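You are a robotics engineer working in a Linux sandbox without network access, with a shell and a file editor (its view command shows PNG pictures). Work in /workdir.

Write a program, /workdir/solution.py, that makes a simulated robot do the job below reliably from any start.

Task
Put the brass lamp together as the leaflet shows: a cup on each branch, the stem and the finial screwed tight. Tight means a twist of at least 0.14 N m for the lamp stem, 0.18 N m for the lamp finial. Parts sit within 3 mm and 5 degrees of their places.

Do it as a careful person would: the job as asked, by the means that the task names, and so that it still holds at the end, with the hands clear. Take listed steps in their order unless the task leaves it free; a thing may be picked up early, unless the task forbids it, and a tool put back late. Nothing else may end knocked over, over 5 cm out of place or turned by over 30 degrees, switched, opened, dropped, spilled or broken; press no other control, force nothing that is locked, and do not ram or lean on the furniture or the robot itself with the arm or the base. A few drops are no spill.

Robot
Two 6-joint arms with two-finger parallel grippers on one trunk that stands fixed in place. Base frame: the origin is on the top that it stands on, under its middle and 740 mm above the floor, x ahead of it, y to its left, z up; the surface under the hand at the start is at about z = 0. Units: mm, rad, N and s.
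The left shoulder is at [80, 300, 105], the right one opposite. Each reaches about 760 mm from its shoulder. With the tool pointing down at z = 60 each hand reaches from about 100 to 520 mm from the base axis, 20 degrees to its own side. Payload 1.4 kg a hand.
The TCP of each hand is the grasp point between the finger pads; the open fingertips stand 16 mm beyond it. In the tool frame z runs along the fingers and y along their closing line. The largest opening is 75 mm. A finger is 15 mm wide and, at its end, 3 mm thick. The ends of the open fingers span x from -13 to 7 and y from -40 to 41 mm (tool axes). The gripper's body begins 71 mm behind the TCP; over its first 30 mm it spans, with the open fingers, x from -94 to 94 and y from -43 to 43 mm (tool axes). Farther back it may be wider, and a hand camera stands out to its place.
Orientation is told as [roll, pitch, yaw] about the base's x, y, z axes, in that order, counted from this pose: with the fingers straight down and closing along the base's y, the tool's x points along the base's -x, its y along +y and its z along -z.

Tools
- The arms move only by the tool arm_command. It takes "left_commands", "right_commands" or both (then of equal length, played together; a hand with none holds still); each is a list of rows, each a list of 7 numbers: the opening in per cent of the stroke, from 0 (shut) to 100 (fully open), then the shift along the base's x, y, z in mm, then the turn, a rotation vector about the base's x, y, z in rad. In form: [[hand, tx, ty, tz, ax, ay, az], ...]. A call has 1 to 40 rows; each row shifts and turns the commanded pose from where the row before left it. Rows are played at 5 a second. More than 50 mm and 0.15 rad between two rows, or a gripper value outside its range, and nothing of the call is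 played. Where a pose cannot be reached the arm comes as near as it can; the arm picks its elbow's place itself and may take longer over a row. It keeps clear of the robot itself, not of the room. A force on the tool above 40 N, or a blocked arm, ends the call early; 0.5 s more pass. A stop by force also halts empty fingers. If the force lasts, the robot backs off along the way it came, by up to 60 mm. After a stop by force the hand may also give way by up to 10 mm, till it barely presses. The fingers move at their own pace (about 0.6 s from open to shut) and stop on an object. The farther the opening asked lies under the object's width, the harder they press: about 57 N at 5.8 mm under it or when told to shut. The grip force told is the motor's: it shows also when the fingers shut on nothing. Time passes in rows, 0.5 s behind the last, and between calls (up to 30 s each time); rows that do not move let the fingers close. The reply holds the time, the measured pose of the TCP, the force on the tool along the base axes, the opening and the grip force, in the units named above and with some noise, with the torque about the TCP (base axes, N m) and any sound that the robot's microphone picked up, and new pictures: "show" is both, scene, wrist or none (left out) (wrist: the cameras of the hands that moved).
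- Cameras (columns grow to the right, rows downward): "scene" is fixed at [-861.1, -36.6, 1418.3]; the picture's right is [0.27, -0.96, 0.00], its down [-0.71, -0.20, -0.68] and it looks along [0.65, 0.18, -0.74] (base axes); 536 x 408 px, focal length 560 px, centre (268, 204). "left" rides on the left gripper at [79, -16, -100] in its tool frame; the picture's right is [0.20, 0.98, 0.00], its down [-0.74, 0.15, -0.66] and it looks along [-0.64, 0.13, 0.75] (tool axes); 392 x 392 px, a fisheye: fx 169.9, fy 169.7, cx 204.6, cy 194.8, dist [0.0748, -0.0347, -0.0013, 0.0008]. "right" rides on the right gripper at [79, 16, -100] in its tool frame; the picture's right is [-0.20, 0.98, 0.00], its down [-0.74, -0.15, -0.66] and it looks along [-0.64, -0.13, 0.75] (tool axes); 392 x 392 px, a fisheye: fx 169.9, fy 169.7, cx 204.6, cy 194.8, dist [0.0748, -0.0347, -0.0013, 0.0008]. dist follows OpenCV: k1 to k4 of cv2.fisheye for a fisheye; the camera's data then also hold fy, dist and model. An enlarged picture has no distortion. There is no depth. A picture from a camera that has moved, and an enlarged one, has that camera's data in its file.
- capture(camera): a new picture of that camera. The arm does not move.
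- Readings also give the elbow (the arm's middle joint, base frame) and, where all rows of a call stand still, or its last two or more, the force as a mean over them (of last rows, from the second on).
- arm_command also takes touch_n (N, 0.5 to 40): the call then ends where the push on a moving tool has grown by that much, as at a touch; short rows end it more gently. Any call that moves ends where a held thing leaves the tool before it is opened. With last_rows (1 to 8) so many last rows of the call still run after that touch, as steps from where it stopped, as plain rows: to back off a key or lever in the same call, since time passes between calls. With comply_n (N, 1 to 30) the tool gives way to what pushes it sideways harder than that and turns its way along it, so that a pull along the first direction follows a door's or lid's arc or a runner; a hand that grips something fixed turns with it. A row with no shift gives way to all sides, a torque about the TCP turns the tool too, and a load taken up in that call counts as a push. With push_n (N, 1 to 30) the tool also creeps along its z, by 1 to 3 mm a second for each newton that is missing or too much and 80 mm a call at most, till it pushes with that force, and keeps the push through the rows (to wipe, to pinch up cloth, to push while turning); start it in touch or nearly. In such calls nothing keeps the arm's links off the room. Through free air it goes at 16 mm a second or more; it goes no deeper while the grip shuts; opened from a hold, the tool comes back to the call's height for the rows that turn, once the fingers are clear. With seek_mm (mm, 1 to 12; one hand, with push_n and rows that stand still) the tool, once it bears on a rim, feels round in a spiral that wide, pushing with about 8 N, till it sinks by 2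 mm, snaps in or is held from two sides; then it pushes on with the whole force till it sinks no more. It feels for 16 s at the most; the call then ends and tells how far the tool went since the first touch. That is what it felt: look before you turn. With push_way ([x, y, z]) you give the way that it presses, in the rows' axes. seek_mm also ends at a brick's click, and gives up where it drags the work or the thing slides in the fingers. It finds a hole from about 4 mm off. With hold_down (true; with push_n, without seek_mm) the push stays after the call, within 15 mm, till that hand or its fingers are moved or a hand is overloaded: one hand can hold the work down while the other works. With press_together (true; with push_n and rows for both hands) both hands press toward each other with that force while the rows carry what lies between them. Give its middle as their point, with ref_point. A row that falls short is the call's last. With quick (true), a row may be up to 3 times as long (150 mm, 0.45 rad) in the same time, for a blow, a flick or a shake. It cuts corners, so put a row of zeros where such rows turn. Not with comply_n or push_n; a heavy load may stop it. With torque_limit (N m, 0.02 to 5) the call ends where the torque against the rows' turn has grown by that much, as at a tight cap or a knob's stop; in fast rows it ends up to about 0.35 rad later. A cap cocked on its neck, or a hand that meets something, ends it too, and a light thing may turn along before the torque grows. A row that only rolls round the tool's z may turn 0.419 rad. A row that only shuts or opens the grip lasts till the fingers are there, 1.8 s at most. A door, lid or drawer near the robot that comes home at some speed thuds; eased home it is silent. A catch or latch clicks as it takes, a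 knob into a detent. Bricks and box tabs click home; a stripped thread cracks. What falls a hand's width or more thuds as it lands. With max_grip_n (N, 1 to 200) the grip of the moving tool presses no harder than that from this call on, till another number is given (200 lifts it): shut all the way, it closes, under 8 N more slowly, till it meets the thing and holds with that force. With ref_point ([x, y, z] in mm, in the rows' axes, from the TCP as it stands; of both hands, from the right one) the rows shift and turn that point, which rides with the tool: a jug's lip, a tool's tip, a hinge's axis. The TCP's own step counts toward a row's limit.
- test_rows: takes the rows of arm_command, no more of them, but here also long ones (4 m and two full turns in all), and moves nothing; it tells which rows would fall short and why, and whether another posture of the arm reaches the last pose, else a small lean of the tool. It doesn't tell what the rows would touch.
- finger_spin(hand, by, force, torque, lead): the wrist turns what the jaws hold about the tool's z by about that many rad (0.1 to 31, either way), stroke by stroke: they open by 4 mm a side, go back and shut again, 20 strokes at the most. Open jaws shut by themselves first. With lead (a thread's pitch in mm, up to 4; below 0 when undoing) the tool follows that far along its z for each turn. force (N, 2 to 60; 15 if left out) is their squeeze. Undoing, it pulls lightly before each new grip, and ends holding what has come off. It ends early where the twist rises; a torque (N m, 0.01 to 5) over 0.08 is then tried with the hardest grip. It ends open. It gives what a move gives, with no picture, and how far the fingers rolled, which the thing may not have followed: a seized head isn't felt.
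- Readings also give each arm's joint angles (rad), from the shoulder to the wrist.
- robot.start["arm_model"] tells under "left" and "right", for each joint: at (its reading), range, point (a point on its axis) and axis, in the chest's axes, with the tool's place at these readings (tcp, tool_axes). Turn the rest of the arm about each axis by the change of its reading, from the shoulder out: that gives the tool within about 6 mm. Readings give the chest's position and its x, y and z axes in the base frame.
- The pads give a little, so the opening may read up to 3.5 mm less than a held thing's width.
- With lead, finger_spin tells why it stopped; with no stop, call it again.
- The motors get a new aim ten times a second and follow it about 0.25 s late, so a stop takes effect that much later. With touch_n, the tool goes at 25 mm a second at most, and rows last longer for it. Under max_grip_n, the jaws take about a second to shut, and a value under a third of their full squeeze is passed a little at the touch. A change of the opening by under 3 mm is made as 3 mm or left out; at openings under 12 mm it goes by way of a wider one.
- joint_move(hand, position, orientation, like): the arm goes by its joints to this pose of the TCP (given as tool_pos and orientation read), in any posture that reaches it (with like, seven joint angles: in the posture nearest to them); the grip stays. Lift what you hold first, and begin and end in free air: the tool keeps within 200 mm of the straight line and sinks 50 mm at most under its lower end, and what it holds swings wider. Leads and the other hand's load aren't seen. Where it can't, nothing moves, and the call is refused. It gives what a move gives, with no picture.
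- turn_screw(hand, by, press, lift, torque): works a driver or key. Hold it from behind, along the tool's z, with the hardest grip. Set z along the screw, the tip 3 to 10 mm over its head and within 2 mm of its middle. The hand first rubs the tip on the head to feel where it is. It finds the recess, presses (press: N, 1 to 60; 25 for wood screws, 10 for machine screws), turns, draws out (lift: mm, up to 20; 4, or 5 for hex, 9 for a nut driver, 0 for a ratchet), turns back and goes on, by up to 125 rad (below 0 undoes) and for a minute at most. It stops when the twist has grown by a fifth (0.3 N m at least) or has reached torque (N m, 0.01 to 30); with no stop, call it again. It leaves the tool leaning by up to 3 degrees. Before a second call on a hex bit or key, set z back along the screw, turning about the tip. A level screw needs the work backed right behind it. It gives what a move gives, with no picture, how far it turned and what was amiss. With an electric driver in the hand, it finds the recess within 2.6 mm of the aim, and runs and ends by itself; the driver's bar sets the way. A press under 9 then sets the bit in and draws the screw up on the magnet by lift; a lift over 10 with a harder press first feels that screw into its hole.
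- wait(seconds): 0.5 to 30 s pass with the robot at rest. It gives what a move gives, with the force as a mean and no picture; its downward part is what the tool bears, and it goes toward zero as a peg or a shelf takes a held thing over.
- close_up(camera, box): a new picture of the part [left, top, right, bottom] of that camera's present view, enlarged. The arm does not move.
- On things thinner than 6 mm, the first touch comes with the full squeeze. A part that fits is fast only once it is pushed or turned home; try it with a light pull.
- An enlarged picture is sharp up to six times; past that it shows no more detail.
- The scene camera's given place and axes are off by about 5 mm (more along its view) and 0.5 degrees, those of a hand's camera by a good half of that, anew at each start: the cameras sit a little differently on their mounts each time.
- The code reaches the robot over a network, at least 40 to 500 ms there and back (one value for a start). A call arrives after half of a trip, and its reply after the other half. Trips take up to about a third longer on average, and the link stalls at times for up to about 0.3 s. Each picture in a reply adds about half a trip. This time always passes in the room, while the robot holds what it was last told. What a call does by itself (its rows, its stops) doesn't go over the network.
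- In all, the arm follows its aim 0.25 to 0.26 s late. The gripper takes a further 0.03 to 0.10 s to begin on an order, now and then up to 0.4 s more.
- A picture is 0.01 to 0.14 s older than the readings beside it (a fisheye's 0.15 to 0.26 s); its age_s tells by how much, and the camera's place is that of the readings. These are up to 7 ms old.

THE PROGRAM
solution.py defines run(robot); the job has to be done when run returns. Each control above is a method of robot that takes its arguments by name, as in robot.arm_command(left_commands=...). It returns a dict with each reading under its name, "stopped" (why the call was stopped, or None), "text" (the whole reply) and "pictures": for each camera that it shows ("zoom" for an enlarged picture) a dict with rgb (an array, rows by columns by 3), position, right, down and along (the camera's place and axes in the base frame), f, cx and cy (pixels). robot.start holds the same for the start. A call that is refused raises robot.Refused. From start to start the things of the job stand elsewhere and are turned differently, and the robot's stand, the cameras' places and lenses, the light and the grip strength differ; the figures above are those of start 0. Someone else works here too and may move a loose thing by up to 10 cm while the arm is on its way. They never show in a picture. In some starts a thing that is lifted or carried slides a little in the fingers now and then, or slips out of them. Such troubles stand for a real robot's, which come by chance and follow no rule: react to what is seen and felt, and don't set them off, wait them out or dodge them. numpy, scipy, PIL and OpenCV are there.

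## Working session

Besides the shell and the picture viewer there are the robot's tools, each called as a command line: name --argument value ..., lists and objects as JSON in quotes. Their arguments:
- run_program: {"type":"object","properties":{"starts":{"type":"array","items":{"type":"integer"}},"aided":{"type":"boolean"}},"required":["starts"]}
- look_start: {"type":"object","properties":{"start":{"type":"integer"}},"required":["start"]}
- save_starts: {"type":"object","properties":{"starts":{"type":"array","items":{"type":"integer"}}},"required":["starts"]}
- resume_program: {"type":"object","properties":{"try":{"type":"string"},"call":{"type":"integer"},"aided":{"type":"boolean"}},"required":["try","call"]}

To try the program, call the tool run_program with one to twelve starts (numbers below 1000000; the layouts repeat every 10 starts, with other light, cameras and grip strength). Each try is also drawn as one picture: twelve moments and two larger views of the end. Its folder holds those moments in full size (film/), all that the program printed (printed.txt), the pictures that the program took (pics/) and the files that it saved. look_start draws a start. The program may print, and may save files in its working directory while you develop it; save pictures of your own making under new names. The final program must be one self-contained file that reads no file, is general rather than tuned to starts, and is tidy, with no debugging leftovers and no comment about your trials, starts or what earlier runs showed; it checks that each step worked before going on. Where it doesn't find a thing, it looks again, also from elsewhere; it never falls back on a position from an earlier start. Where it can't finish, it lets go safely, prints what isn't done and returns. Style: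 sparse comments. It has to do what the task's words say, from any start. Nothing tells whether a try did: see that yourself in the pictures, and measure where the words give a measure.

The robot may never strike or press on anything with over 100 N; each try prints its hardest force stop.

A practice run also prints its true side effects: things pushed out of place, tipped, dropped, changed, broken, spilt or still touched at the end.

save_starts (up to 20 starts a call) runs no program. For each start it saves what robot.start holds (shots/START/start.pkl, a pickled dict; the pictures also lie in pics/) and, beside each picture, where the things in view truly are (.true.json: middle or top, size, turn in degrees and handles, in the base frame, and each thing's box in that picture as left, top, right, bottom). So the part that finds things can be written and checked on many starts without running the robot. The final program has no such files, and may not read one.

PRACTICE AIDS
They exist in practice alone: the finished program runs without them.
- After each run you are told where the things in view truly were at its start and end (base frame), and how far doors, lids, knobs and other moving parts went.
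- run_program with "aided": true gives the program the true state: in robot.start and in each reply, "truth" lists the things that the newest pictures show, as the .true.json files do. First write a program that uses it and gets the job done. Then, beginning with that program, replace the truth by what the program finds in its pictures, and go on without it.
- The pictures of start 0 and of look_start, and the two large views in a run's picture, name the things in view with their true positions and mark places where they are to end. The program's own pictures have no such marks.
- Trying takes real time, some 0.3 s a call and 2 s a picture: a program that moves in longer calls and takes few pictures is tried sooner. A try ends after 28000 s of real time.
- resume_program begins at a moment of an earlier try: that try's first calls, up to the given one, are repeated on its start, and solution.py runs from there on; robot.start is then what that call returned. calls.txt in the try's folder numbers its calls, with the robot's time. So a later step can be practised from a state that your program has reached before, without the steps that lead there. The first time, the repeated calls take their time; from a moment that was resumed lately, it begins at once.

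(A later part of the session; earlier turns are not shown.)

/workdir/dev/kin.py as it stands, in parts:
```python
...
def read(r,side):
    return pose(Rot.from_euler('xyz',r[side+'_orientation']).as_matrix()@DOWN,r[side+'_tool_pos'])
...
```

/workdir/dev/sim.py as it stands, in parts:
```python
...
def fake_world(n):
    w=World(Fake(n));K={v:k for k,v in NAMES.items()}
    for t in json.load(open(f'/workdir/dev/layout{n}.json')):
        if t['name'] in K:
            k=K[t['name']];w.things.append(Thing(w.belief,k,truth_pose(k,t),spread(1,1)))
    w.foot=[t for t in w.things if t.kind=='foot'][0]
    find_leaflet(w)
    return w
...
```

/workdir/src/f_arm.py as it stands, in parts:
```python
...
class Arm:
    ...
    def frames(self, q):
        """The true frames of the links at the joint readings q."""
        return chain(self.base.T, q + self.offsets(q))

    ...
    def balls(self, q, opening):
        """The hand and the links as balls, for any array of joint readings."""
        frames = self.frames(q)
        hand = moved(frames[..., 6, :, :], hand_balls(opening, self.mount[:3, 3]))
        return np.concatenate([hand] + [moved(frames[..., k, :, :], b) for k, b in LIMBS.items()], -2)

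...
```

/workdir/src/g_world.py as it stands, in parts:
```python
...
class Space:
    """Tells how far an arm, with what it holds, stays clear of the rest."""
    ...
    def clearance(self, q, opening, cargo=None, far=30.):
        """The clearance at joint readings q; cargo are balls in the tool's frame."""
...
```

```bash
cd /workdir; cat src/k_plan.py src/m_main.py
```

```text
# ---------------------------------------------------------------- what to do with a part

def finished_lamp(world):
    """Points on the parts that are not yet on the lamp, at their places."""
    return [apply(T, SURFACE[kind][::3]) for kind, T in lamp_poses(world.foot.T)]


def spots(world, thing, arms):
    """Free places on the table that suit these arms, the best first."""
    grid = np.stack(np.meshgrid(np.arange(60, 640, 20.), np.arange(-600, 600, 20.), [0.]), -1).reshape(-1, 3)
    taken = [apply(t.T, SURFACE[t.kind][::7]) for t in world.things if t is not thing]
    taken = np.vstack(taken + world.props + finished_lamp(world) + [MAST[:, :3]] + [a.base.T[:3, 3] + beads(-100 * EY, 100 * EY, 20)[:, :3] for a in world.arms.values()])
    room = np.minimum(cKDTree(taken[:, :2]).query(grid[:, :2])[0], world.margin(grid)) - thing.shape.radius
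    score = np.minimum(room, 70) - sum(.25 * np.maximum(np.abs(norm(grid - arm.base.T[:3, 3] * [1, 1, 0]) - 330) - 50, 0) for arm in arms)
    chosen = []
    for k in np.argsort(-score):
        if room[k] > 15 and all(norm(grid[k] - p) > 70 for p in chosen) and len(chosen) < 6:
            chosen.append(grid[k])
    return chosen


def lying_at(kind, spot, ways):
    """Poses of a part at rest on a spot."""
    for rest in RESTS[kind][:ways]:
        for a in range(0, 360, 30) if kind == 'branch' or abs(rest[2, 2]) < .9 else [0]:
            yield pose(rz(a * DEG), spot) @ rest


class Options:
    """The carries that are open to a thing, from where it is now."""

    def __init__(self, world, thing):
        self.world, self.thing, self.grasps = world, thing, GRASPS[thing.kind]
        self.holder = thing.parent if thing.parent in world.arms.values() else None
        self.spaces = {arm: Space(world, arm, [thing, world.other(arm)]) for arm in world.arms.values()}
        if self.holder:
            self.here = {self.holder: InHand(self.holder)}
        else:
            self.here = {arm: Stop(space, self.grasps, thing.T, 25, True) for arm, space in self.spaces.items()}
            self.here = {arm: stop for arm, stop in self.here.items() if Leg(stop, ANYWHERE)}

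    def toll(self, arm):
        return 0 if arm.calibrated else 7

    def to(self, T, rise, least=-20.):
        """The best carry to the pose T."""
        legs = [Leg(stop, Stop(self.spaces[arm], stop.grasps, T, rise), least + self.toll(arm)) for arm, stop in self.here.items()]
        return max(filter(None, legs), key=lambda leg: leg.score - self.toll(leg.arm), default=None)

    def by_table(self, seats, least):
        """The best carry to a spot from which the thing can go on to a seat later."""
        world, kind, best = self.world, self.thing.kind, None
        later = {arm: Space(world, arm, [self.thing, world.other(arm)], finished_lamp(world)[:5 if kind == 'branch' else None])
                 for arm in self.spaces}
        for arm in sorted(self.spaces, key=lambda a: norm(a.base.T[:3, 3] - world.foot.middle)):
            ends = [Stop(self.spaces[arm], self.grasps, seat.T, seat.depth + 16) for seat in seats]
            for giver in sorted(self.here, key=lambda a: a is not arm):
                for spot in spots(world, self.thing, {arm, giver}):
                    for T in lying_at(kind, spot, 2 if kind in ('stem', 'finial') else 1):
                        start = Stop(later[arm], self.grasps, T, 25)
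                        onward = max(Leg(start, end, least + self.toll(arm)).score for end in ends) - self.toll(arm)
                        leg = self.to(T, 16, least) if onward > least + .1 else None
                        if leg:
                            best, least = leg, min(onward, leg.score - self.toll(leg.arm))
                    if best and least > 12:
                        return best
        return best

    def nearer(self):
        """Any carry that leaves the thing in a handier place, upright if it can be."""
        for arm in self.here:
            for spot in spots(self.world, self.thing, {arm, self.world.arms['left' if self.world.foot.middle[1] > 0 else 'right']})[:3]:
                poses = list(lying_at(self.thing.kind, spot, 3))
                for k in np.lexsort((self.world.rng.random(len(poses)), [-round(T[2, 2], 1) for T in poses])):
                    leg = self.to(poses[k], 16)
                    if leg:
                        return leg


def carry(world, thing, leg, seat=None):
    """Takes a thing to its seat or, without one, to the table."""
    arm, near = leg.arm, leg.second.tools[leg.g, leg.j]
    trace('carry', arm.side, thing.kind, thing.middle.round(), 'to', leg.second.T[:3, 3].round(), bool(seat), round(leg.score, 1), leg.first.grasps.width[leg.g])
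    make_room(world, arm, thing.middle, near[:3, 3])
    if not arm.calibrated:
        make_room(world, arm, world.foot.middle)
        calibrate(world, arm)
        raise Replan
    if not arm.held:
        pick(world, leg, thing)
    if seat:
        insert(world, arm, seat, near)
    else:
        put_down(world, arm, leg.second.T, near)


def rake(world, thing):
    """Draws a thing that is too far off for a pinch toward the robot with the shut fingers."""
    arm = min(world.arms.values(), key=lambda a: norm(a.base.T[:3, 3] - thing.middle))
    if not arm.calibrated:
        make_room(world, arm, world.foot.middle)
        calibrate(world, arm)
    make_room(world, arm, thing.middle)
    space, points = Space(world, arm, [thing]), apply(thing.T, SURFACE[thing.kind])
    centre, tree, best = points.mean(0), cKDTree(points), (-np.inf, None)
    out = unit((centre - arm.base.T[:3, 3]) * [1, 1, 0])
    fingers = hand_balls(0, arm.mount[:3, 3])[:2 * len(FINGER)]
    line = points[np.abs((points - centre) @ np.cross(EZ, out)) < 5]
    for tilt in np.arange(30, 80, 3) * DEG:
        for roll in np.arange(-110, 111, 20) * DEG:
            R = rz(heading(out)) @ ry(-tilt) @ rz(roll) @ DOWN
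            for beyond in range(-6, 20, 4):
                tip = centre * [1, 1, 0] + out * (((line - centre) @ out).max() + beyond)
                tools = np.array([pose(R, tip + z * EZ - R @ [5, 0, 16]) for z in np.arange(3, line[:, 2].max(), 1.5)])
                tools = tools[leeway(solve(arm.base.T, tools)) > 0]
                balls = moved(tools, fingers)
                tools = tools[(tree.query(balls[..., :3], distance_upper_bound=20)[0] - balls[..., 3]).min(-1) > .5]
                for T in tools:
                    score = -apply(T, [5, 0, 16])[2] + .15 * beyond
                    if score <= best[0]:
                        break
                    way = np.array([raised(T, 25), T, shift(*-45 * out) @ T, shift(*-90 * out) @ T])
                    q = arm.joints(way)
                    if leeway(q).min() > .02 and space.clearance(q, 0).min() > 4:
                        best = (score, way)
    if best[1] is None:
        raise Trouble(f'the {thing.kind} is out of reach')
    way = inv(thing.T) @ best[1]
    trace('rake', best[0], best[1][1])
    arm.opening = 0
    travel(world, arm, arm.joints(best[1][0]))
    if sight(world, arm, thing) and norm((thing.T @ way[1] - best[1][1])[:3, 3]) < 12:
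        way = shift(*(thing.T @ way[1] - best[1][1])[:3, 3]) @ best[1]
        settle(arm, way[1], 1., 2)
        arm.glide(raised(way[2], -1.5), raised(way[3], -1.5), mm=3.5, trust=0, rest=2)
        arm.glide(shift(*-20 * out) @ raised(arm.T, 45), rest=3)
    thing.moves += 1
    world.forget(thing)
# ---------------------------------------------------------------- the job

TIGHT = dict(stem=.14, finial=.18)
PITCH = 1.25
# kind: its host, its poses on the host, the depth of the fit, the height where a thread bites
JOINTS = dict(
    branch=('foot', [pose(rz(k * 72 * DEG)) @ shift(30, 0, 87) for k in range(5)], 20, 0),
    cup=('branch', [shift(76.3, 0, 37.1)], 12.1, 0),
    stem=('foot', [shift(z=109)], 10, 3.4),
    dish=('stem', [shift(z=75.7)], 63.1, 0),
    spacer=('stem', [shift(z=85.7)], 53.1, 0),
    bowl=('stem', [shift(z=107.7)], 31.1, 0),
    finial=('stem', [shift(z=129.8)], 9, 3.4),
)


def lamp_poses(foot):
    poses = [('foot', foot)]
    for kind, (host, places, _, _) in JOINTS.items():
        poses += [(kind, T @ place) for name, T in list(poses) if name == host for place in places]
    return poses[1:]


def seats_of(world, kind):
    host, places, depth, bite = JOINTS[kind]
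    hosts = [t for t in world.things if t.kind == host and (t.seat or t is world.foot)]
    return [t.seats.setdefault((kind, k), Seat(kind, t, place, depth, bite)) for t in hosts for k, place in enumerate(places)]


def loose(world, kind):
    return [t for t in world.things if t.kind == kind and not t.seat]


def advance(world, kind, seats):
    """Makes the next carry toward filling these empty seats."""
    things = [arm.held for arm in world.arms.values() if arm.held] or loose(world, kind)
    if not things:
        raise Trouble(f'no {kind} found')
    options = [Options(world, thing) for thing in things]
    if things[0].kind != kind:
        return relocate(world, options[0])
    legs = [[o.to(seat.T, seat.depth + 16) for seat in seats] for o in options]
    scores = np.array([[leg.score - o.toll(leg.arm) if leg else -30 for leg in row] for o, row in zip(options, legs)])
    i, j = max(zip(*linear_sum_assignment(np.clip(scores, 0, 20) + .01 * scores, maximize=True)), key=lambda pair: scores[pair])
    trace('scores', scores.round().tolist())
    if scores[i, j] < 8 - 8 * things[i].moves:
        i = max(range(len(things)), key=lambda k: bool(options[k].here) + .001 * scores[k].max() - .1 * things[k].moves)
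        j = np.argmax(scores[i])
        detour = options[i].by_table(seats, max(scores[i, j] + 5, -15))
        if detour:
            return carry(world, things[i], detour)
    if legs[i][j]:
        return carry(world, things[i], legs[i][j], seats[j])
    relocate(world, options[i])


def relocate(world, options):
    if not options.here:
        return rake(world, options.thing)
    leg = options.nearer()
    if not leg:
        raise Trouble(f'no place for the {options.thing.kind}')
    carry(world, options.thing, leg)


def hemmed_in(world):
    """The loose things that no hand could take once the lamp has grown."""
    lamp, found = finished_lamp(world), []
    for thing in [t for kind in JOINTS for t in loose(world, kind)]:
        others = [t for t in world.things if t.kind in JOINTS and not t.seat] + list(world.arms.values())
        stops = (Stop(Space(world, arm, others, lamp[:5 if thing.kind == 'branch' else None]), GRASPS[thing.kind], thing.T, 25, True)
                 for arm in world.arms.values())
        if not thing.moves and not any(Leg(stop, ANYWHERE, 2) for stop in stops):
            found.append(thing)
    return sorted(found, key=lambda t: norm(t.middle[:2] - world.foot.middle[:2]))


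def clear_round_foot(world):
    """Moves one thing that the lamp would hem in; tells whether there was one."""
    for thing in [arm.held for arm in world.arms.values() if arm.held] or hemmed_in(world):
        options = Options(world, thing)
        host, places, depth, _ = JOINTS[thing.kind]
        seats = [Seat(thing.kind, world.table, T, depth) for kind, T in lamp_poses(world.foot.T) if kind == thing.kind]
        leg = options.by_table(seats[:2], -15)
        if leg:
            carry(world, thing, leg)
        else:
            relocate(world, options)
        return True
    return False


def tighten(world, seat):
    thing = seat.part
    choices = [(stroke_grasp(world, arm, thing), arm) for arm in world.arms.values()]
    (score, *grasp), arm = max(choices, key=lambda c: c[0][0] + 7 * c[1].calibrated)
    if score == -np.inf:
        raise Trouble(f'no hand can turn the {thing.kind}')
    if not arm.calibrated:
        make_room(world, arm, thing.middle)
        calibrate(world, arm)
    screw(world, arm, thing, *grasp)
    seat.done = True


def next_step(world):
    """Does the next thing that the lamp lacks; tells whether there was one."""
    for kind in JOINTS:
        seats = seats_of(world, kind)
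        empty = [seat for seat in seats if not seat.part]
        if empty:
            if len(loose(world, kind)) < len(empty):
                search(world, [kind])
            advance(world, kind, empty)
            return True
        if kind in TIGHT and not seats[0].done:
            tighten(world, seats[0])
            return True
    return False


def recover(world):
    """Gets the hands clear after a step has failed."""
    for arm in world.arms.values():
        if arm.held and not arm.still_holds():
            world.forget(arm.held)
            arm.hold(None)
            world.robot.wait(seconds=2)
        if not arm.held and arm.width < arm.opening - 3 or arm.squeeze > 10 and not arm.held:
            arm.grip(min(arm.width + PLAY, STROKE), rest=3)


def keep_at(world, step, patience):
    """Repeats a step until it has nothing left to do."""
    for _ in range(120):
        try:
            if not step(world):
                return True
        except Replan:
            trace('replan')
        except Trouble as trouble:
            print('Trouble:', trouble)
            patience -= 1
            recover(world)
            if patience < 0:
                break
    return False
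```

```bash
cd /workdir; cat src/l_find.py; cat dev/lib.py dev/sim.py dev/dry.py dev/mos.py dev/sl.py dev/show.py
```

```text
# ---------------------------------------------------------------- finding things

COUNTS = dict(foot=1, branch=5, cup=5, stem=1, dish=1, spacer=1, bowl=1, finial=1, rack=1, can=1)
YAWS = dict(foot=np.arange(0, 72, 12), branch=np.arange(0, 360, 7.5), stem=np.arange(0, 360, 7.5), rack=np.arange(0, 360, 5))


def colours(view):
    """Masks of the brass, the wood and the table in a picture."""
    level = np.log(cv2.GaussianBlur(view.rgb.astype(np.float32), (0, 0), 1) + 10)
    red, yellow = level[..., 0] - level[..., 1], level[..., 1] - level[..., 2]
    glint = (level[..., 0] > 5.5) & (yellow > .15)
    brass = ((yellow > .5) | glint) & (red > -.03)
    dull = ~brass & (red > .22) & (yellow > -.15)
    hue = cv2.GaussianBlur(yellow - .4 * red, (0, 0), 1.5)
    wood = dull & (hue > np.percentile(np.r_[hue[dull], -.1], 30) + .09)
    return brass, wood, dull & ~wood


def morph(mask, how, size):
    return cv2.morphologyEx(mask.astype(np.uint8), how, cv2.getStructuringElement(cv2.MORPH_ELLIPSE, (size, size))) > 0


def on_level(view, camera, pixels, z):
    """Where the rays of these pixels meet the height z."""
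    rays = view.rays(pixels) @ camera[:3, :3].T
    return camera[:3, 3] + rays * (z - camera[2, 3]) / np.minimum(rays[..., 2:], -.02)


def covered(world, view, camera, things):
    """The pixels that the robot, the leaflet or these things take up."""
    mask, back = np.zeros((view.h, view.w), np.uint8), inv(camera)
    solids = [apply(t.T, t.shape.faces) for t in things] + ([apply(world.leaflet.T, LEAFLET.faces)] if world.leaflet else [])
    for face in apply(back, np.concatenate(solids + [np.zeros((0, 3, 3))])):
        if face[:, 2].min() > 10:
            cv2.fillConvexPoly(mask, np.clip(view.project(face), -9999, 9999).round().astype(np.int32), 1)
    balls = moved(back, np.vstack([arm.balls(arm.q, arm.width) for arm in world.arms.values()] + [MAST]))
    balls = balls[(balls[:, 2] > balls[:, 3] + 25)]
    robot = np.zeros_like(mask)
    for u, r in zip(np.clip(view.project(balls[:, :3]), -9999, 9999), view.f * balls[:, 3] / balls[:, 2]):
        cv2.circle(robot, tuple(u.round().astype(int)), int(r), 1, -1)
    return mask > 0, robot > 0


def find_leaflet(world):
    """The leaflet by its bright outline, then the table's edge and the wall behind it."""
    view, camera = world.view, world.camera.T
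    _, robot = covered(world, view, camera, [])
    grey = cv2.morphologyEx(view.rgb.min(2), cv2.MORPH_CLOSE, np.ones((5, 5), np.uint8))
    shade = np.where(robot, np.nan, np.log(cv2.GaussianBlur(grey.astype(np.float32), (0, 0), .7) + 10))
    up, steps = unit(LEAN), np.linspace(.07, .93, 7)
    rim = [(420 * (s - .5) * EY + end * LEAN, out) for s in steps for end, out in ((0, -up), (1, up))]
    rim += [(210 * side * EY + s * LEAN, side * EY) for s in steps for side in (-1, 1)]
    rim, out = np.array(rim).transpose(1, 0, 2)
    most = np.where(out[:, 2] < 0, 1., .4)
    best = np.array([500., 0, 0])
    for spans, step, turn, band in (((15, 22, 15), 22, 5, 20), ((5, 5, 4), 8, 2, 10), ((4, 4, 4), 2.5, .6, 5)):
        grid = best + np.stack(np.meshgrid(*[np.arange(-n, n + 1) for n in spans]), -1).reshape(-1, 3) * [step, step, turn * DEG]
        scores = np.zeros(len(grid))
        for a in np.unique(grid[:, 2]):
            which = grid[:, 2] == a
            points = np.array([rim - band * out, rim + band * out]) @ rz(a).T + grid[which, None, None] * [1, 1, 0]
            u = view.project(apply(inv(camera), points)).reshape(which.sum(), -1, 2).astype(np.float32)
            seen = cv2.remap(shade, u, None, cv2.INTER_NEAREST, borderValue=np.nan).reshape(-1, 2, len(rim))
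            scores[which] = np.nan_to_num(np.clip(seen[:, 0] - seen[:, 1], -most, most), nan=.04).mean(1)
        best = grid[np.argmax(scores)]
    T = pose(rz(best[2]), best * [1, 1, 0])
    trace('leaflet', best / [1, 1, DEG], scores.max())
    if scores.max() < .12:
        return False
    world.leaflet = Frame(world.belief, None, T, spread((30, 30, .1), (.1, .1, 3)))
    world.belief.measure(world.camera, world.leaflet, inv(camera) @ T, np.linalg.inv(spread((3, 3, 50), (5, 5, 1))))
    count, labels, stats, _ = cv2.connectedComponentsWithStats(morph(colours(view)[2], cv2.MORPH_OPEN, 5).astype(np.uint8))
    pixels = np.argwhere(np.isin(labels, [k for k in range(1, count) if stats[k, 4] > 250]))[:, ::-1]
    ground = on_level(view, camera, pixels, 0)[:, :2]
    hull = ConvexHull(ground[norm(ground) < 1500])
    world.edges = hull.equations
    back = -(world.edges[:, :2] @ T[:2, 3] + world.edges[:, 2])
    length = norm(np.diff(hull.points[hull.simplices], axis=1)[:, 0]) * (world.edges[:, :2] @ T[:2, 0] > .98) * (back > 120) * (back < 320)
    k = np.argmax(length)
    wall = pose(rz(heading(world.edges[k])), T[:3, 3]) @ shift(back[k]) if length[k] > 250 else T @ shift(LEAN[0] + 20)
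    world.wall = Frame(world.belief, world.leaflet, inv(T) @ wall, spread(0, 0))
    return True


def guesses(view, camera, blob, ground, kinds):
    """Poses of parts whose outline covers a blob and spares the bare ground, the best first."""
    centre = np.argwhere(blob).mean(0)[::-1]
    back, found = inv(camera), []
    scale = min(apply(back, on_level(view, camera, centre, 15))[2] / view.f / (3. if 'rack' in kinds else 1.6), 1)
    blob, ground = (cv2.resize(m.astype(np.float32), None, fx=scale, fy=scale, interpolation=cv2.INTER_AREA) for m in (blob, ground))
    rows, columns = np.nonzero(blob > .3)
    low, high = np.array([columns.min(), rows.min()]), np.array([columns.max(), rows.max()]) + 1
    pad = 170
    inside, around = np.pad(1.15 * blob - .85 * ground - .15, pad, constant_values=-.15), np.pad(-blob, pad)
    for kind in kinds:
        for way, rest in enumerate(RESTS[kind]):
            height = apply(rest, SHAPES[kind].middle)[2]
            spot = on_level(view, camera, centre, height) * [1, 1, 0]
            for yaw in YAWS.get(kind, np.arange(0, 360, 15)) if kind in ('foot', 'branch', 'rack') or abs(rest[2, 2]) < .9 else [0]:
                T = pose(rz(yaw * DEG), spot) @ rest
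                u = (view.project(apply(back @ T, SURFACE[kind])) + .5) * scale - .5
                corner = u.min(0).round().astype(int) - 3
                u = (u - corner).round().astype(int)
                if u.max() > 2 * pad - 10:
                    continue
                shape = np.zeros(u.max(0)[::-1] + 4, np.uint8)
                shape[u[:, 1], u[:, 0]] = 1
                shape = cv2.morphologyEx(shape, cv2.MORPH_CLOSE, np.ones((2, 2), np.uint8)).astype(np.float32)
                area, size = shape.sum(), np.array(shape.shape[::-1])
                if not .3 < blob.sum() / area < 12:
                    break
                ring = cv2.dilate(shape, np.ones((5, 5), np.uint8)) - shape
                a = np.maximum(np.minimum(low, high - size) - 5 + pad, 0)
                b = np.maximum(high, low + size) + 5 + pad
                score = sum(cv2.matchTemplate(image[a[1]:b[1], a[0]:b[0]], kernel / kernel.sum(), cv2.TM_CCORR)
                            for image, kernel in ((inside, shape), (around, ring)))
                _, top, _, at = cv2.minMaxLoc(score)
                place = on_level(view, camera, centre + (a - pad + at - corner) / scale, height) * [1, 1, 0]
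                found.append((top + .25 * min(area / blob.sum(), 1), kind, way, yaw, shift(*place - spot) @ T))
    chosen = []
    for guess in sorted(found, key=lambda g: -g[0]):
        alike = [c for c in chosen if c[1] == guess[1]]
        if len(alike) < 6 and (guess[1] == 'foot' or not any(c[2] == guess[2] and abs(wrap((c[3] - guess[3]) * DEG)) < .25 for c in alike)):
            chosen.append(guess)
    return [c for c in chosen[:11] if c[0] > max(chosen[0][0] - .3, .25)]


def identify(world, arm, view, blob, ground, kinds):
    """Adds the thing that explains a blob best, if any does."""
    camera = (arm or world).camera
    back, fits = inv(camera.T), []
    others = [(t.shape, back @ t.T) for t in world.things]
    others.append((Balls(np.vstack([a.balls(a.q, a.width) for a in world.arms.values()] + [MAST])), back))

    def tried(score, kind, way, T, cov):
        sight = np.r_[inv(back @ T)[:3, 3], 0, 0, 0]
        found = fit(view, SHAPES[kind], back @ T, about(SHAPES[kind], T, cov) + np.outer(sight, sight) * .008 ** 2, others, 1)
        return found.quality + .3 * score - .03 * (way > 0 and kind not in ('stem', 'finial')), found, score, kind, way

    for score, kind, way, _, T in guesses(view, camera.T, blob, ground, kinds):
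        fits.append(tried(score, kind, way, T, spread((3, 3, .5), (1, 1, 5))) + (T, False))
    for _, found, score, kind, way, T, _ in sorted(fits, key=lambda f: -f[0])[:3]:
        if found.quality < .6 and kind in JOINTS:
            merit, *rest = tried(score, kind, way, T, spread(4, 8))
            fits.append((merit - .08, *rest, T, True))
    merit, found, score, kind, way, T, propped = max(fits, key=lambda f: f[0], default=[0] * 7)
    trace('identify', world, arm, view, sorted(fits, key=lambda f: -f[0]))
    if merit < .62:
        return None
    seen = camera.T @ found.T
    flat = pose(rz(rotvec(seen[:3, :3] @ T[:3, :3].T)[2])) @ T
    middle = apply(flat, SHAPES[kind].middle)
    place = on_level(view, camera.T, view.project(apply(found.T, SHAPES[kind].middle)), middle[2])
    thing = Thing(world.belief, kind, seen if propped else shift(*place - middle) @ flat, spread(.15, .25))
    rack = [t for t in world.things if t.kind == 'rack']
    thing.propped = propped or any((np.abs(apply(inv(t.T) @ thing.T, SURFACE[kind])[:, :2]) < [108, 58]).all(1).any() for t in rack)
    thing.loosen(about(thing.shape, thing.T, spread((25, 25, 10 * thing.propped), (6 * thing.propped, 6 * thing.propped, 8))))
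    world.belief.measure(camera, thing, found.T, np.linalg.inv(spread(1 + .008 * norm(found.T[:3, 3]), 4)))
    world.things.append(thing)
    thing.trust = merit
    world.study(arm, view, thing)
    return thing


def unexplained(world, arm, view):
    """Blobs of wood or brass on the table that no known thing accounts for: (mask, bare ground, kinds)."""
    camera = (arm or world).camera.T
    brass, wood, table = colours(view)
    known, robot = covered(world, view, camera, [t for t in world.things if t.kind != 'rack'])
    grain = norm(on_level(view, camera, np.array([view.w, view.h]) / 2, 0) - camera[:3, 3]) / view.f
    size = int(np.clip(4 / grain, 1, 9)) * 2 + 1
    known = morph(known, cv2.MORPH_DILATE, size)
    brass = morph(brass, cv2.MORPH_CLOSE, size) & ~known
    jobs = [(brass, (wood | table) & ~brass, [k for k in COUNTS if k != 'rack'], 110)]
    if not any(t.kind == 'rack' for t in world.things):
        plank = morph(morph(wood & ~morph(brass | known, cv2.MORPH_DILATE, size), cv2.MORPH_OPEN, size), cv2.MORPH_CLOSE, 4 * size + 1)
        jobs.insert(0, (plank, table & ~plank, ['rack'], 4000))
    blobs = []
    for mask, ground, kinds, least in jobs:
        count, labels, stats, centres = cv2.connectedComponentsWithStats(mask.astype(np.uint8))
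        for k in 1 + np.argsort(-stats[1:, 4]):
            place, blob = on_level(view, camera, centres[k], 15), labels == k
            if stats[k, 4] * (norm(place - camera[:3, 3]) / view.f) ** 2 > least and norm(place) < 1150:
                if ground[morph(blob, cv2.MORPH_DILATE, 2 * size + 1) & ~blob].mean() > .2:
                    blobs.append((blob, ground, kinds))
    return blobs


def scan(world, arm, view):
    """Identifies what a picture shows that is not known yet, each blob in a close-up of its own."""
    camera, done = (arm or world).camera, []
    for _ in range(25):
        places = [(on_level(view, camera.T, np.argwhere(b)[::7, ::-1], 10), kinds) for b, _, kinds in unexplained(world, arm, view)]
        places = [(p, kinds) for p, kinds in places if all(norm(p.mean(0) - d) > 10 for d in done)]
        if not places:
            break
        points, kinds = places[0]
        done.append(points.mean(0))
        close = world.enlarge(arm, np.vstack([points + 18 * step for step in (EX, -EX, EY, -EY)]))
        u = close.project(apply(inv(camera.T), points)).astype(int)
        u = u[close.inside(u)]
        blobs = [b for b in unexplained(world, arm, close) if b[2] == kinds and b[0][u[:, 1], u[:, 0]].sum() > .15 * len(u)]
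        if blobs:
            identify(world, arm, close, *blobs[0])
    for kind, count in COUNTS.items():
        for thing in sorted((t for t in world.things if t.kind == kind), key=lambda t: -t.trust - 9 * bool(t.parent))[count:]:
            world.things.remove(thing)
    world.foot = next((t for t in world.things if t.kind == 'foot'), None)


def scan_scene(world):
    for x in np.linspace(0, .62, 3):
        for y in np.linspace(0, .62, 3):
            box = np.array([x, y, x + .38, y + .38]) * np.tile([world.view.w, world.view.h], 2)
            if missing(world, COUNTS):
                scan(world, None, View(world.robot.close_up(camera='scene', box=box.tolist())['pictures']['zoom']))


def scan_round(world, arm, place):
    ring = place * [1, 1, 0] + 150 * SPINS[::3, :3, 0]
    scan(world, arm, world.enlarge(arm, ring, 0))


def missing(world, kinds):
    return [kind for kind in kinds if sum(t.kind == kind for t in world.things) < COUNTS[kind]]


def search(world, kinds):
    """Looks for missing things: where one was last seen, with the scene camera, then all over with the hands."""
    ready = [arm for arm in world.arms.values() if arm.calibrated and not arm.held]
    near = world.focus if world.last_seen is None else world.last_seen
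    for arm in ready:
        if norm(arm.T[:3, 3] - near) < 200:
            scan_round(world, arm, near)
    if missing(world, kinds):
        scan_scene(world)
    grid = np.stack(np.meshgrid(np.arange(-100, 850, 170.), np.arange(-700, 800, 170.), [10.]), -1).reshape(-1, 3)
    grid = grid[world.margin(grid) > -120]
    places = [near * [1, 1, 0]] * 2 + sorted(grid, key=lambda p: norm(p - near))
    for n, place in enumerate(places):
        if not missing(world, kinds):
            return True
        arm = min(world.arms.values(), key=lambda a: norm(a.base.T[:3, 3] - place) - 330 * a.calibrated)
        if 130 < norm(arm.base.T[:2, 3] - place[:2]) < 800 and not arm.held:
            make_room(world, arm, place)
            q = viewpoints(world, arm, place, (240, 380), 25 if arm.calibrated else 45)
            steep = arm.frames(q)[:, 6, 2, :3] @ arm.mount[:3, 2]
            if go_to_any(world, arm, q[np.argsort(2 * steep + .3 * norm(q - arm.q) * (n != 1))]):
                scan_round(world, arm, place)
                if n % 6 == 1 and missing(world, kinds):
                    scan_scene(world)
    return not missing(world, kinds)
import glob as _g
for _f in sorted(_g.glob('/workdir/src/[a-z]_*.py')):
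    exec(compile(open(_f).read(),_f,'exec'))
np.set_printoptions(precision=2,suppress=True,linewidth=200)
def draw(view,items,s=2,others=(),crop=False):
    im=cv2.resize(view.rgb,None,fx=s,fy=s,interpolation=cv2.INTER_CUBIC);U=[]
    for shape,T,*col in items:
        p,m,c,_=visible_edges(view,shape,T,others)
        if not len(p):continue
        u=(view.project(apply(T,p))+.5)*s-.5;U.append(u)
        for (x,y),k in zip(u,c): cv2.circle(im,(int(x*16),int(y*16)),14,col[0] if col else (0,255,255) if k else (0,90,255),-1,cv2.LINE_AA,4)
    if crop and U:
        U=np.vstack(U);a=np.maximum(U.min(0).astype(int)-15,0);b=U.max(0).astype(int)+15;im=im[a[1]:b[1],a[0]:b[0]].copy()
    return im
NAMES={'foot':'lamp foot','branch':'lamp branch','cup':'oil cup','dish':'drip dish','spacer':'ball spacer','bowl':'oil bowl','stem':'lamp stem','finial':'lamp finial'}
def true_poses(n,t):
    y=t['yaw']*DEG;tl=t['tilt']*DEG;c=np.array(t['centre']);sh=SHAPES[n]
    if n in('stem','finial'): Rs=[rz(y+k*np.pi/2)@ry(tl) for k in range(4)]
    elif n=='branch' and t['tilt']>60: Rs=[rz(y+a)@rx(s*np.pi/2) for s in(1,-1) for a in (0,np.pi)]
    elif n=='branch': Rs=[rz(y)@ry(tl)]
    elif n=='foot': Rs=[rz(y+k*12*DEG) for k in range(6)]
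    else: Rs=[rz(y)]
    return [pose(R,c-R@sh.middle) for R in Rs]
import time,pickle
LOG=[];VERB=[1]
def trace(what,*a):
    if what=='study':
        w,arm,view,thing,prior,f=a
        d=untwist(inv(prior)@f.T)
        if VERB[0] or not f.good or f.surprise>4:print(' [%d] %s sees %s q%.2f n%d s%.1f'%(len(LOG),arm.side if arm else 'scene',thing.kind,f.quality,f.count,f.surprise),'' if f.good else 'BAD',d[:3].round(1),(d[3:]/DEG).round(1))
        cam=(arm or w).camera
        LOG.append(dict(rgb=view.rgb,f=view.f,centre=view.centre,dist=view.dist,kind=thing.kind,prior=prior,T=f.T,q=f.quality,cam=cam.T,told=view.T,info=f.info,side=arm.side if arm else 'scene',
            others=[(next(k for k,s in SHAPES.items() if s is o) if isinstance(o,Shape) else o.balls,S) for o,S in w.blockers(cam,thing)]))
    elif what=='identify':
        w,arm,view,fits=a
        if VERB[0] or not fits or fits[0][0]<.75:print(' [%d] identify'%len(LOG),*(apply((arm or w).camera.T@fits[0][1].T,SHAPES[fits[0][3]].middle).round() if fits else []),*['%s%d%s %.2f(q%.2f s%.2f)'%(f[3],f[4],'p'*f[6],f[0],f[1].quality,f[2]) for f in fits[:3]])
        f=fits[0] if fits else None
        LOG.append(dict(rgb=view.rgb,f=view.f,centre=view.centre,dist=view.dist,kind=f and f[3],T=f and f[1].T,q=f[0] if f else 0,cam=(arm or w).camera.T,told=view.T,side=arm.side if arm else 'scene',others=[]))
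    else: print(what,*a)
def logview(e):
    v=View.__new__(View);v.rgb=e['rgb'];v.h,v.w=v.rgb.shape[:2];v.f,v.centre,v.dist,v.T=e['f'],e['centre'],e['dist'],e['told'];v._tensor=None;v._maps={}
    return v,[(SHAPES[o] if isinstance(o,str) else Balls(o),S) for o,S in e['others']]
def savelog():pickle.dump(LOG,open('log.pkl','wb'))
def truth_pose(kind,t):
    T=true_poses(kind,t)
    if kind=='finial':return T[3]
    return T[0]
def aided_world(robot,truth=None):
    w=World(robot);K={v:k for k,v in NAMES.items()}
    for t in truth or robot.start['truth']:
        if t['name'] in K:
            k=K[t['name']];w.things.append(Thing(w.belief,k,truth_pose(k,t),spread((3,3,.3),(.3,.3,3 if k in('foot','branch') else .1)) if k not in('stem','finial') else spread(2,2)))
    w.foot=[t for t in w.things if t.kind=='foot'][0]
    find_leaflet(w)
    return w

class Proxy:
    def __init__(s):s.r=None;s.n=0
    def __reduce__(s):return 'ROBOT'
    def __getattr__(s,k):
        v=getattr(s.r,k)
        if k in('start','Refused'):return v
        def f(**kw):
            r=v(**kw);s.n+=1;return r
        return f
ROBOT=Proxy()
def wrap_robot(r,n=0):ROBOT.r=r;ROBOT.n=n;return ROBOT
def checkpoint(o):
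    pickle.dump(o,open('ck%d.pkl'%ROBOT.n,'wb'));print('checkpoint',ROBOT.n)
def restore(r,run,n):
    wrap_robot(r,n);return pickle.load(open('/workdir/runs/%s/ck%d.pkl'%(run,n),'rb'))
VERB[0]=0
from lib import *
import json
class Fake:
    def __init__(s,n):s.start=pickle.load(open(f'/workdir/shots/{n}/start.pkl','rb'))
LEAF={1:(463,60,-44),4:(582,33,-40.5),6:(535,81,-1),8:(478.5,88,-47),9:(496,31,-46.6)}
def fake_world(n):
    w=World(Fake(n));K={v:k for k,v in NAMES.items()}
    for t in json.load(open(f'/workdir/dev/layout{n}.json')):
        if t['name'] in K:
            k=K[t['name']];w.things.append(Thing(w.belief,k,truth_pose(k,t),spread(1,1)))
    w.foot=[t for t in w.things if t.kind=='foot'][0]
    find_leaflet(w)
    return w
if __name__=='__main__':
    for k,v in RESTS.items():print(k,[(round(angle(T[:3,2],EZ)/DEG,1),T[:3,3].round(1)) for T in v],k in GRASPS and len(GRASPS[k].G))
    for n in range(10):
        w=fake_world(n);out=[];t0=time.time()
        for t in w.things:
            if t.kind=='foot':continue
            sc=[]
            for a in w.arms.values():
                S=Stop(Space(w,a,[t,w.other(a)]),GRASPS[t.kind],t.T,25,True);m=S.grasps.merit;top=-99
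                for g in np.argsort(-m-S.hope.max(1)):
                    if m[g]+S.hope[g].max()+7<top:break
                    v,s=S.best(g)
                    if s is not None:top=max(top,v+m[g])
                sc.append(top)
            if max(sc)<8 or sc[0]<0:out.append('%s(%d,%d|%d yaw%d) %.0f/%.0f'%(t.kind,*t.middle[:2],norm(t.middle[:2]-[60,300]),wrap(heading(t.T[:3,0 if t.kind=='branch' else 2])-heading(t.middle[:2]-[60,300]))/DEG,*sc))
        print(n,len(w.things),'%.1fs'%(time.time()-t0),*out)
exec(open("lib.py").read());exec(open("sim.py").read().split("if __name__")[0].replace("from lib import *",""))
import sys
def search(w):pass
def carry(w,t,leg,seat=None):
    T=leg.second.tools[leg.g,leg.j]@inv(leg.first.grasps.G[leg.g]);leg.arm.calibrated=True
    out.append('%s%s%s%s:%.0f'%('' if leg.arm.side=='left' else 'R',t.kind[:3],'' if seat else '(%d,%d>%d,%d,%d)'%(*t.middle[:2],*T[:2,3],angle(T[:3,2],EZ)/DEG),'' if abs(leg.first.grasps.width[leg.g]-PINCHES[t.kind][0][2])<.1 else '[%d]'%leg.first.grasps.width[leg.g],leg.score))
    t.moves+=1
    if seat:t.reset(seat.host,seat.local,spread(1,1));t.seat=seat;seat.part=t
    else:t.reset(None,T,spread(1,1))
def travel(w,a,q):
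    t=w.rk;out.append('RAKE');t.reset(None,shift(*(-45*unit((t.middle-a.base.T[:3,3])*[1,1,0])))@t.T,spread(1,1));raise Replan
_rake=rake
def rake(w,t):w.rk=t;_rake(w,t)
def make_room(*a):pass
def screw(w,a,t,tool,width,arc):out.append('%s arc%d w%d'%(a.side[0],arc/DEG,width))
def trace(*a):
    if a[0]=='rake':out.append('tip%.0f'%a[1])
def recover(w):pass
for n in map(int,sys.argv[1:]):
    w=fake_world(n);w.edges=np.array([[1,0,-900],[-1,0,-100],[0,1,-750],[0,-1,-500.]]);w.edges=np.vstack([w.edges,np.r_[-w.planes[0][:2],-w.planes[0][3]+200]])
    w.arms['left'].calibrated=True;out=[];t0=time.time()
    r=keep_at(w,clear_round_foot,0);out.append('|%.0fs'%(time.time()-t0));r=keep_at(w,next_step,0)
    print(n,r,'%.0fs'%(time.time()-t0),*out,flush=True)
from lib import *
def mosaic_of(st):
    L=pickle.load(open(f'/workdir/runs/005_start{st}/log.pkl','rb'))
    sc=[r for t,r in L if t=='move' and 'scene' in r.get('pictures',{})][0]
    v=View(sc['pictures']['scene']);k=3;img=np.zeros((v.h*k,v.w*k,3),np.uint8)
    for t,r in L:
        if t=='tile':
            z=View(r['pictures']['zoom']);s=v.f*k/z.f
            M=np.c_[np.eye(2)*s,v.centre*k-z.centre*s+.5*s-.5]
            cv2.warpAffine(z.rgb,M,img.shape[1::-1],img,cv2.INTER_LINEAR,cv2.BORDER_TRANSPARENT)
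    p=dict(sc['pictures']['scene'],rgb=img,f=v.f*k,cx=v.centre[0]*k,cy=v.centre[1]*k)
    return View(p),sc,L
if __name__=='__main__':
    from show import mont
    ims=[]
    for st in (25,26,27,29):
        v,sc,L=mosaic_of(st);c={25:(488,389,0),26:(270,320,0),27:(488,389,0),29:(488,389,0)}[st]
        u=v.project(apply(inv(v.T),c)).astype(int);a=np.maximum(u-[200,150],0);ims.append(v.rgb[a[1]:a[1]+300,a[0]:a[0]+400].copy())
    v,sc,L=mosaic_of(21);u=v.project(apply(inv(v.T),(205,-403,100))).astype(int);a=np.maximum(u-[200,150],0);ims.append(v.rgb[a[1]:a[1]+300,a[0]:a[0]+400].copy())
    v,sc,L=mosaic_of(23);u=v.project(apply(inv(v.T),(276,-474,100))).astype(int);a=np.maximum(u-[200,150],0);ims.append(v.rgb[a[1]:a[1]+300,a[0]:a[0]+400].copy())
    mont(ims,3,'/workdir/view/a.png')
from lib import *
import sys
from show import mont
L=pickle.load(open(sys.argv[1]+'/log.pkl','rb'));ims=[]
idx=[]
for a in sys.argv[2].split(','):
    if ':' in a:b,c=a.split(':');idx+=range(len(L))[int(b or 0):int(c or len(L))]
    else:idx.append(int(a))
s=float(sys.argv[4]) if len(sys.argv)>4 else 1
for i in idx:
    e=L[i];v,o=logview(e)
    im=draw(v,[(SHAPES[e['kind']],e['T'])] if e['kind'] and len(sys.argv)<6 else [],s=s,others=o);cv2.putText(im,'%d %s %.2f'%(i,e['kind'],e['q']),(3,14),0,.5,(0,255,255),1);ims.append(im)
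mont(ims,int(sys.argv[3]),'/workdir/view/a.png')
import sys,pickle,cv2,numpy as np
def mont(ims,cols,out,scale=1):
    h=max(i.shape[0] for i in ims);w=max(i.shape[1] for i in ims)
    rows=(len(ims)+cols-1)//cols
    M=np.zeros((rows*h,cols*w,3),np.uint8)
    for k,i in enumerate(ims): M[k//cols*h:k//cols*h+i.shape[0],k%cols*w:k%cols*w+i.shape[1]]=i
    if scale!=1:M=cv2.resize(M,None,fx=scale,fy=scale,interpolation=cv2.INTER_AREA if scale<1 else cv2.INTER_CUBIC)
    cv2.imwrite(out,M[:,:,::-1])
if __name__=='__main__':
    L=pickle.load(open(sys.argv[1]+'/log.pkl','rb'))
    tags=sys.argv[2].split(',')
    ims=[]
    for i,(t,r) in enumerate(L):
        for c,p in r.get('pictures',{}).items():
            if t in tags or c in tags:
                im=p['rgb'].copy();cv2.putText(im,str(i),(3,14),0,.5,(0,255,255),1);ims.append(im)
    mont(ims,int(sys.argv[3]),'/workdir/view/'+(sys.argv[4] if len(sys.argv)>4 else 'a')+'.png',float(sys.argv[5]) if len(sys.argv)>5 else 1)
```

```bash
cd /workdir/dev; export OMP_NUM_THREADS=1; cat > t.py <<'E'
exec(open("lib.py").read());exec(open("sim.py").read().split("if __name__")[0].replace("from lib import *",""))
for n in (0,3,6):
  w=fake_world(n)
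  for a in w.arms.values():
    goal=np.r_[a.q[0],-.5,1.75,1.3,np.pi/2,0]
    q=np.linspace(a.q,goal,6);b=a.balls(q,75)[:,:2*len(FINGER)+len(PALM)+9]
    print(n,a.side,a.q,a.frames(q)[:,6,:3,3].round().tolist(),(b[...,2]-b[...,3]).min(1).round(),Space(w,a).clearance(q,75))
E
python t.py; python - <<'E'
import pickle
for n in range(10):
    s=pickle.load(open(f'/workdir/shots/{n}/start.pkl','rb'));print(n,s['left_tool_pos'],s['right_tool_pos'])
E
```

```text
leaflet [469.5  16.  -45.2] 0.3845246641976493
0 left [-0.01  0.44  1.27  1.44  1.57  0.01] [[398.0, 297.0, 131.0], [376.0, 298.0, 167.0], [351.0, 298.0, 196.0], [322.0, 298.0, 220.0], [293.0, 299.0, 236.0], [263.0, 299.0, 246.0]] [115. 150. 179. 202. 219. 229.] [30. 30. 30. 30. 30. 30.]
0 right [ 0.01  0.07  1.73  1.34  1.57 -0.01] [[307.0, -298.0, 130.0], [304.0, -298.0, 155.0], [297.0, -298.0, 179.0], [288.0, -298.0, 203.0], [277.0, -298.0, 225.0], [263.0, -299.0, 246.0]] [114. 138. 162. 185. 208. 229.] [ 4.76 21.61 30.   30.   30.   30.  ]
leaflet [550.5  27.5 -45.6] 0.5355677093778338
3 left [-0.    0.43  1.33  1.37  1.57  0.01] [[400.0, 298.0, 116.0], [379.0, 298.0, 155.0], [353.0, 298.0, 188.0], [325.0, 298.0, 214.0], [294.0, 299.0, 233.0], [263.0, 299.0, 246.0]] [100. 138. 171. 197. 216. 229.] [16.38 30.   30.   30.   30.   30.  ]
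3 right [ 0.    0.08  1.73  1.35  1.57 -0.01] [[306.0, -298.0, 130.0], [303.0, -298.0, 155.0], [297.0, -298.0, 179.0], [288.0, -299.0, 203.0], [277.0, -299.0, 225.0], [263.0, -299.0, 246.0]] [114. 138. 162. 185. 208. 229.] [30. 30. 30. 30. 30. 30.]
leaflet [549.5 102.   -2.2] 0.35119296414511547
6 left [-0.    0.43  1.32  1.39  1.57  0.01] [[399.0, 297.0, 120.0], [378.0, 298.0, 158.0], [353.0, 298.0, 190.0], [324.0, 298.0, 215.0], [294.0, 299.0, 234.0], [263.0, 299.0, 246.0]] [104. 141. 173. 198. 217. 229.] [30. 30. 30. 30. 30. 30.]
6 right [ 0.    0.43  1.27  1.44  1.57 -0.01] [[397.0, -298.0, 131.0], [376.0, -298.0, 166.0], [350.0, -298.0, 196.0], [322.0, -299.0, 219.0], [292.0, -299.0, 236.0], [263.0, -299.0, 246.0]] [115. 150. 179. 202. 219. 229.] [30. 30. 30. 30. 30. 30.]
0 [398.1, 297.3, 131.0] [307.2, -297.6, 130.3]
1 [398.2, 298.0, 133.4] [301.1, -242.0, 130.5]
2 [399.9, 297.4, 115.0] [306.3, -298.2, 130.2]
3 [399.6, 297.7, 116.2] [306.1, -298.1, 130.5]
4 [397.5, 297.6, 130.9] [389.3, -219.0, 130.2]
5 [398.1, 297.5, 131.5] [388.5, -219.6, 130.9]
6 [399.4, 297.4, 120.0] [397.2, -297.9, 130.9]
7 [399.1, 297.5, 125.6] [306.4, -298.0, 130.9]
8 [399.5, 297.9, 110.5] [299.3, -242.4, 130.6]
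9 [397.4, 297.4, 131.8] [306.8, -298.1, 130.5]
```

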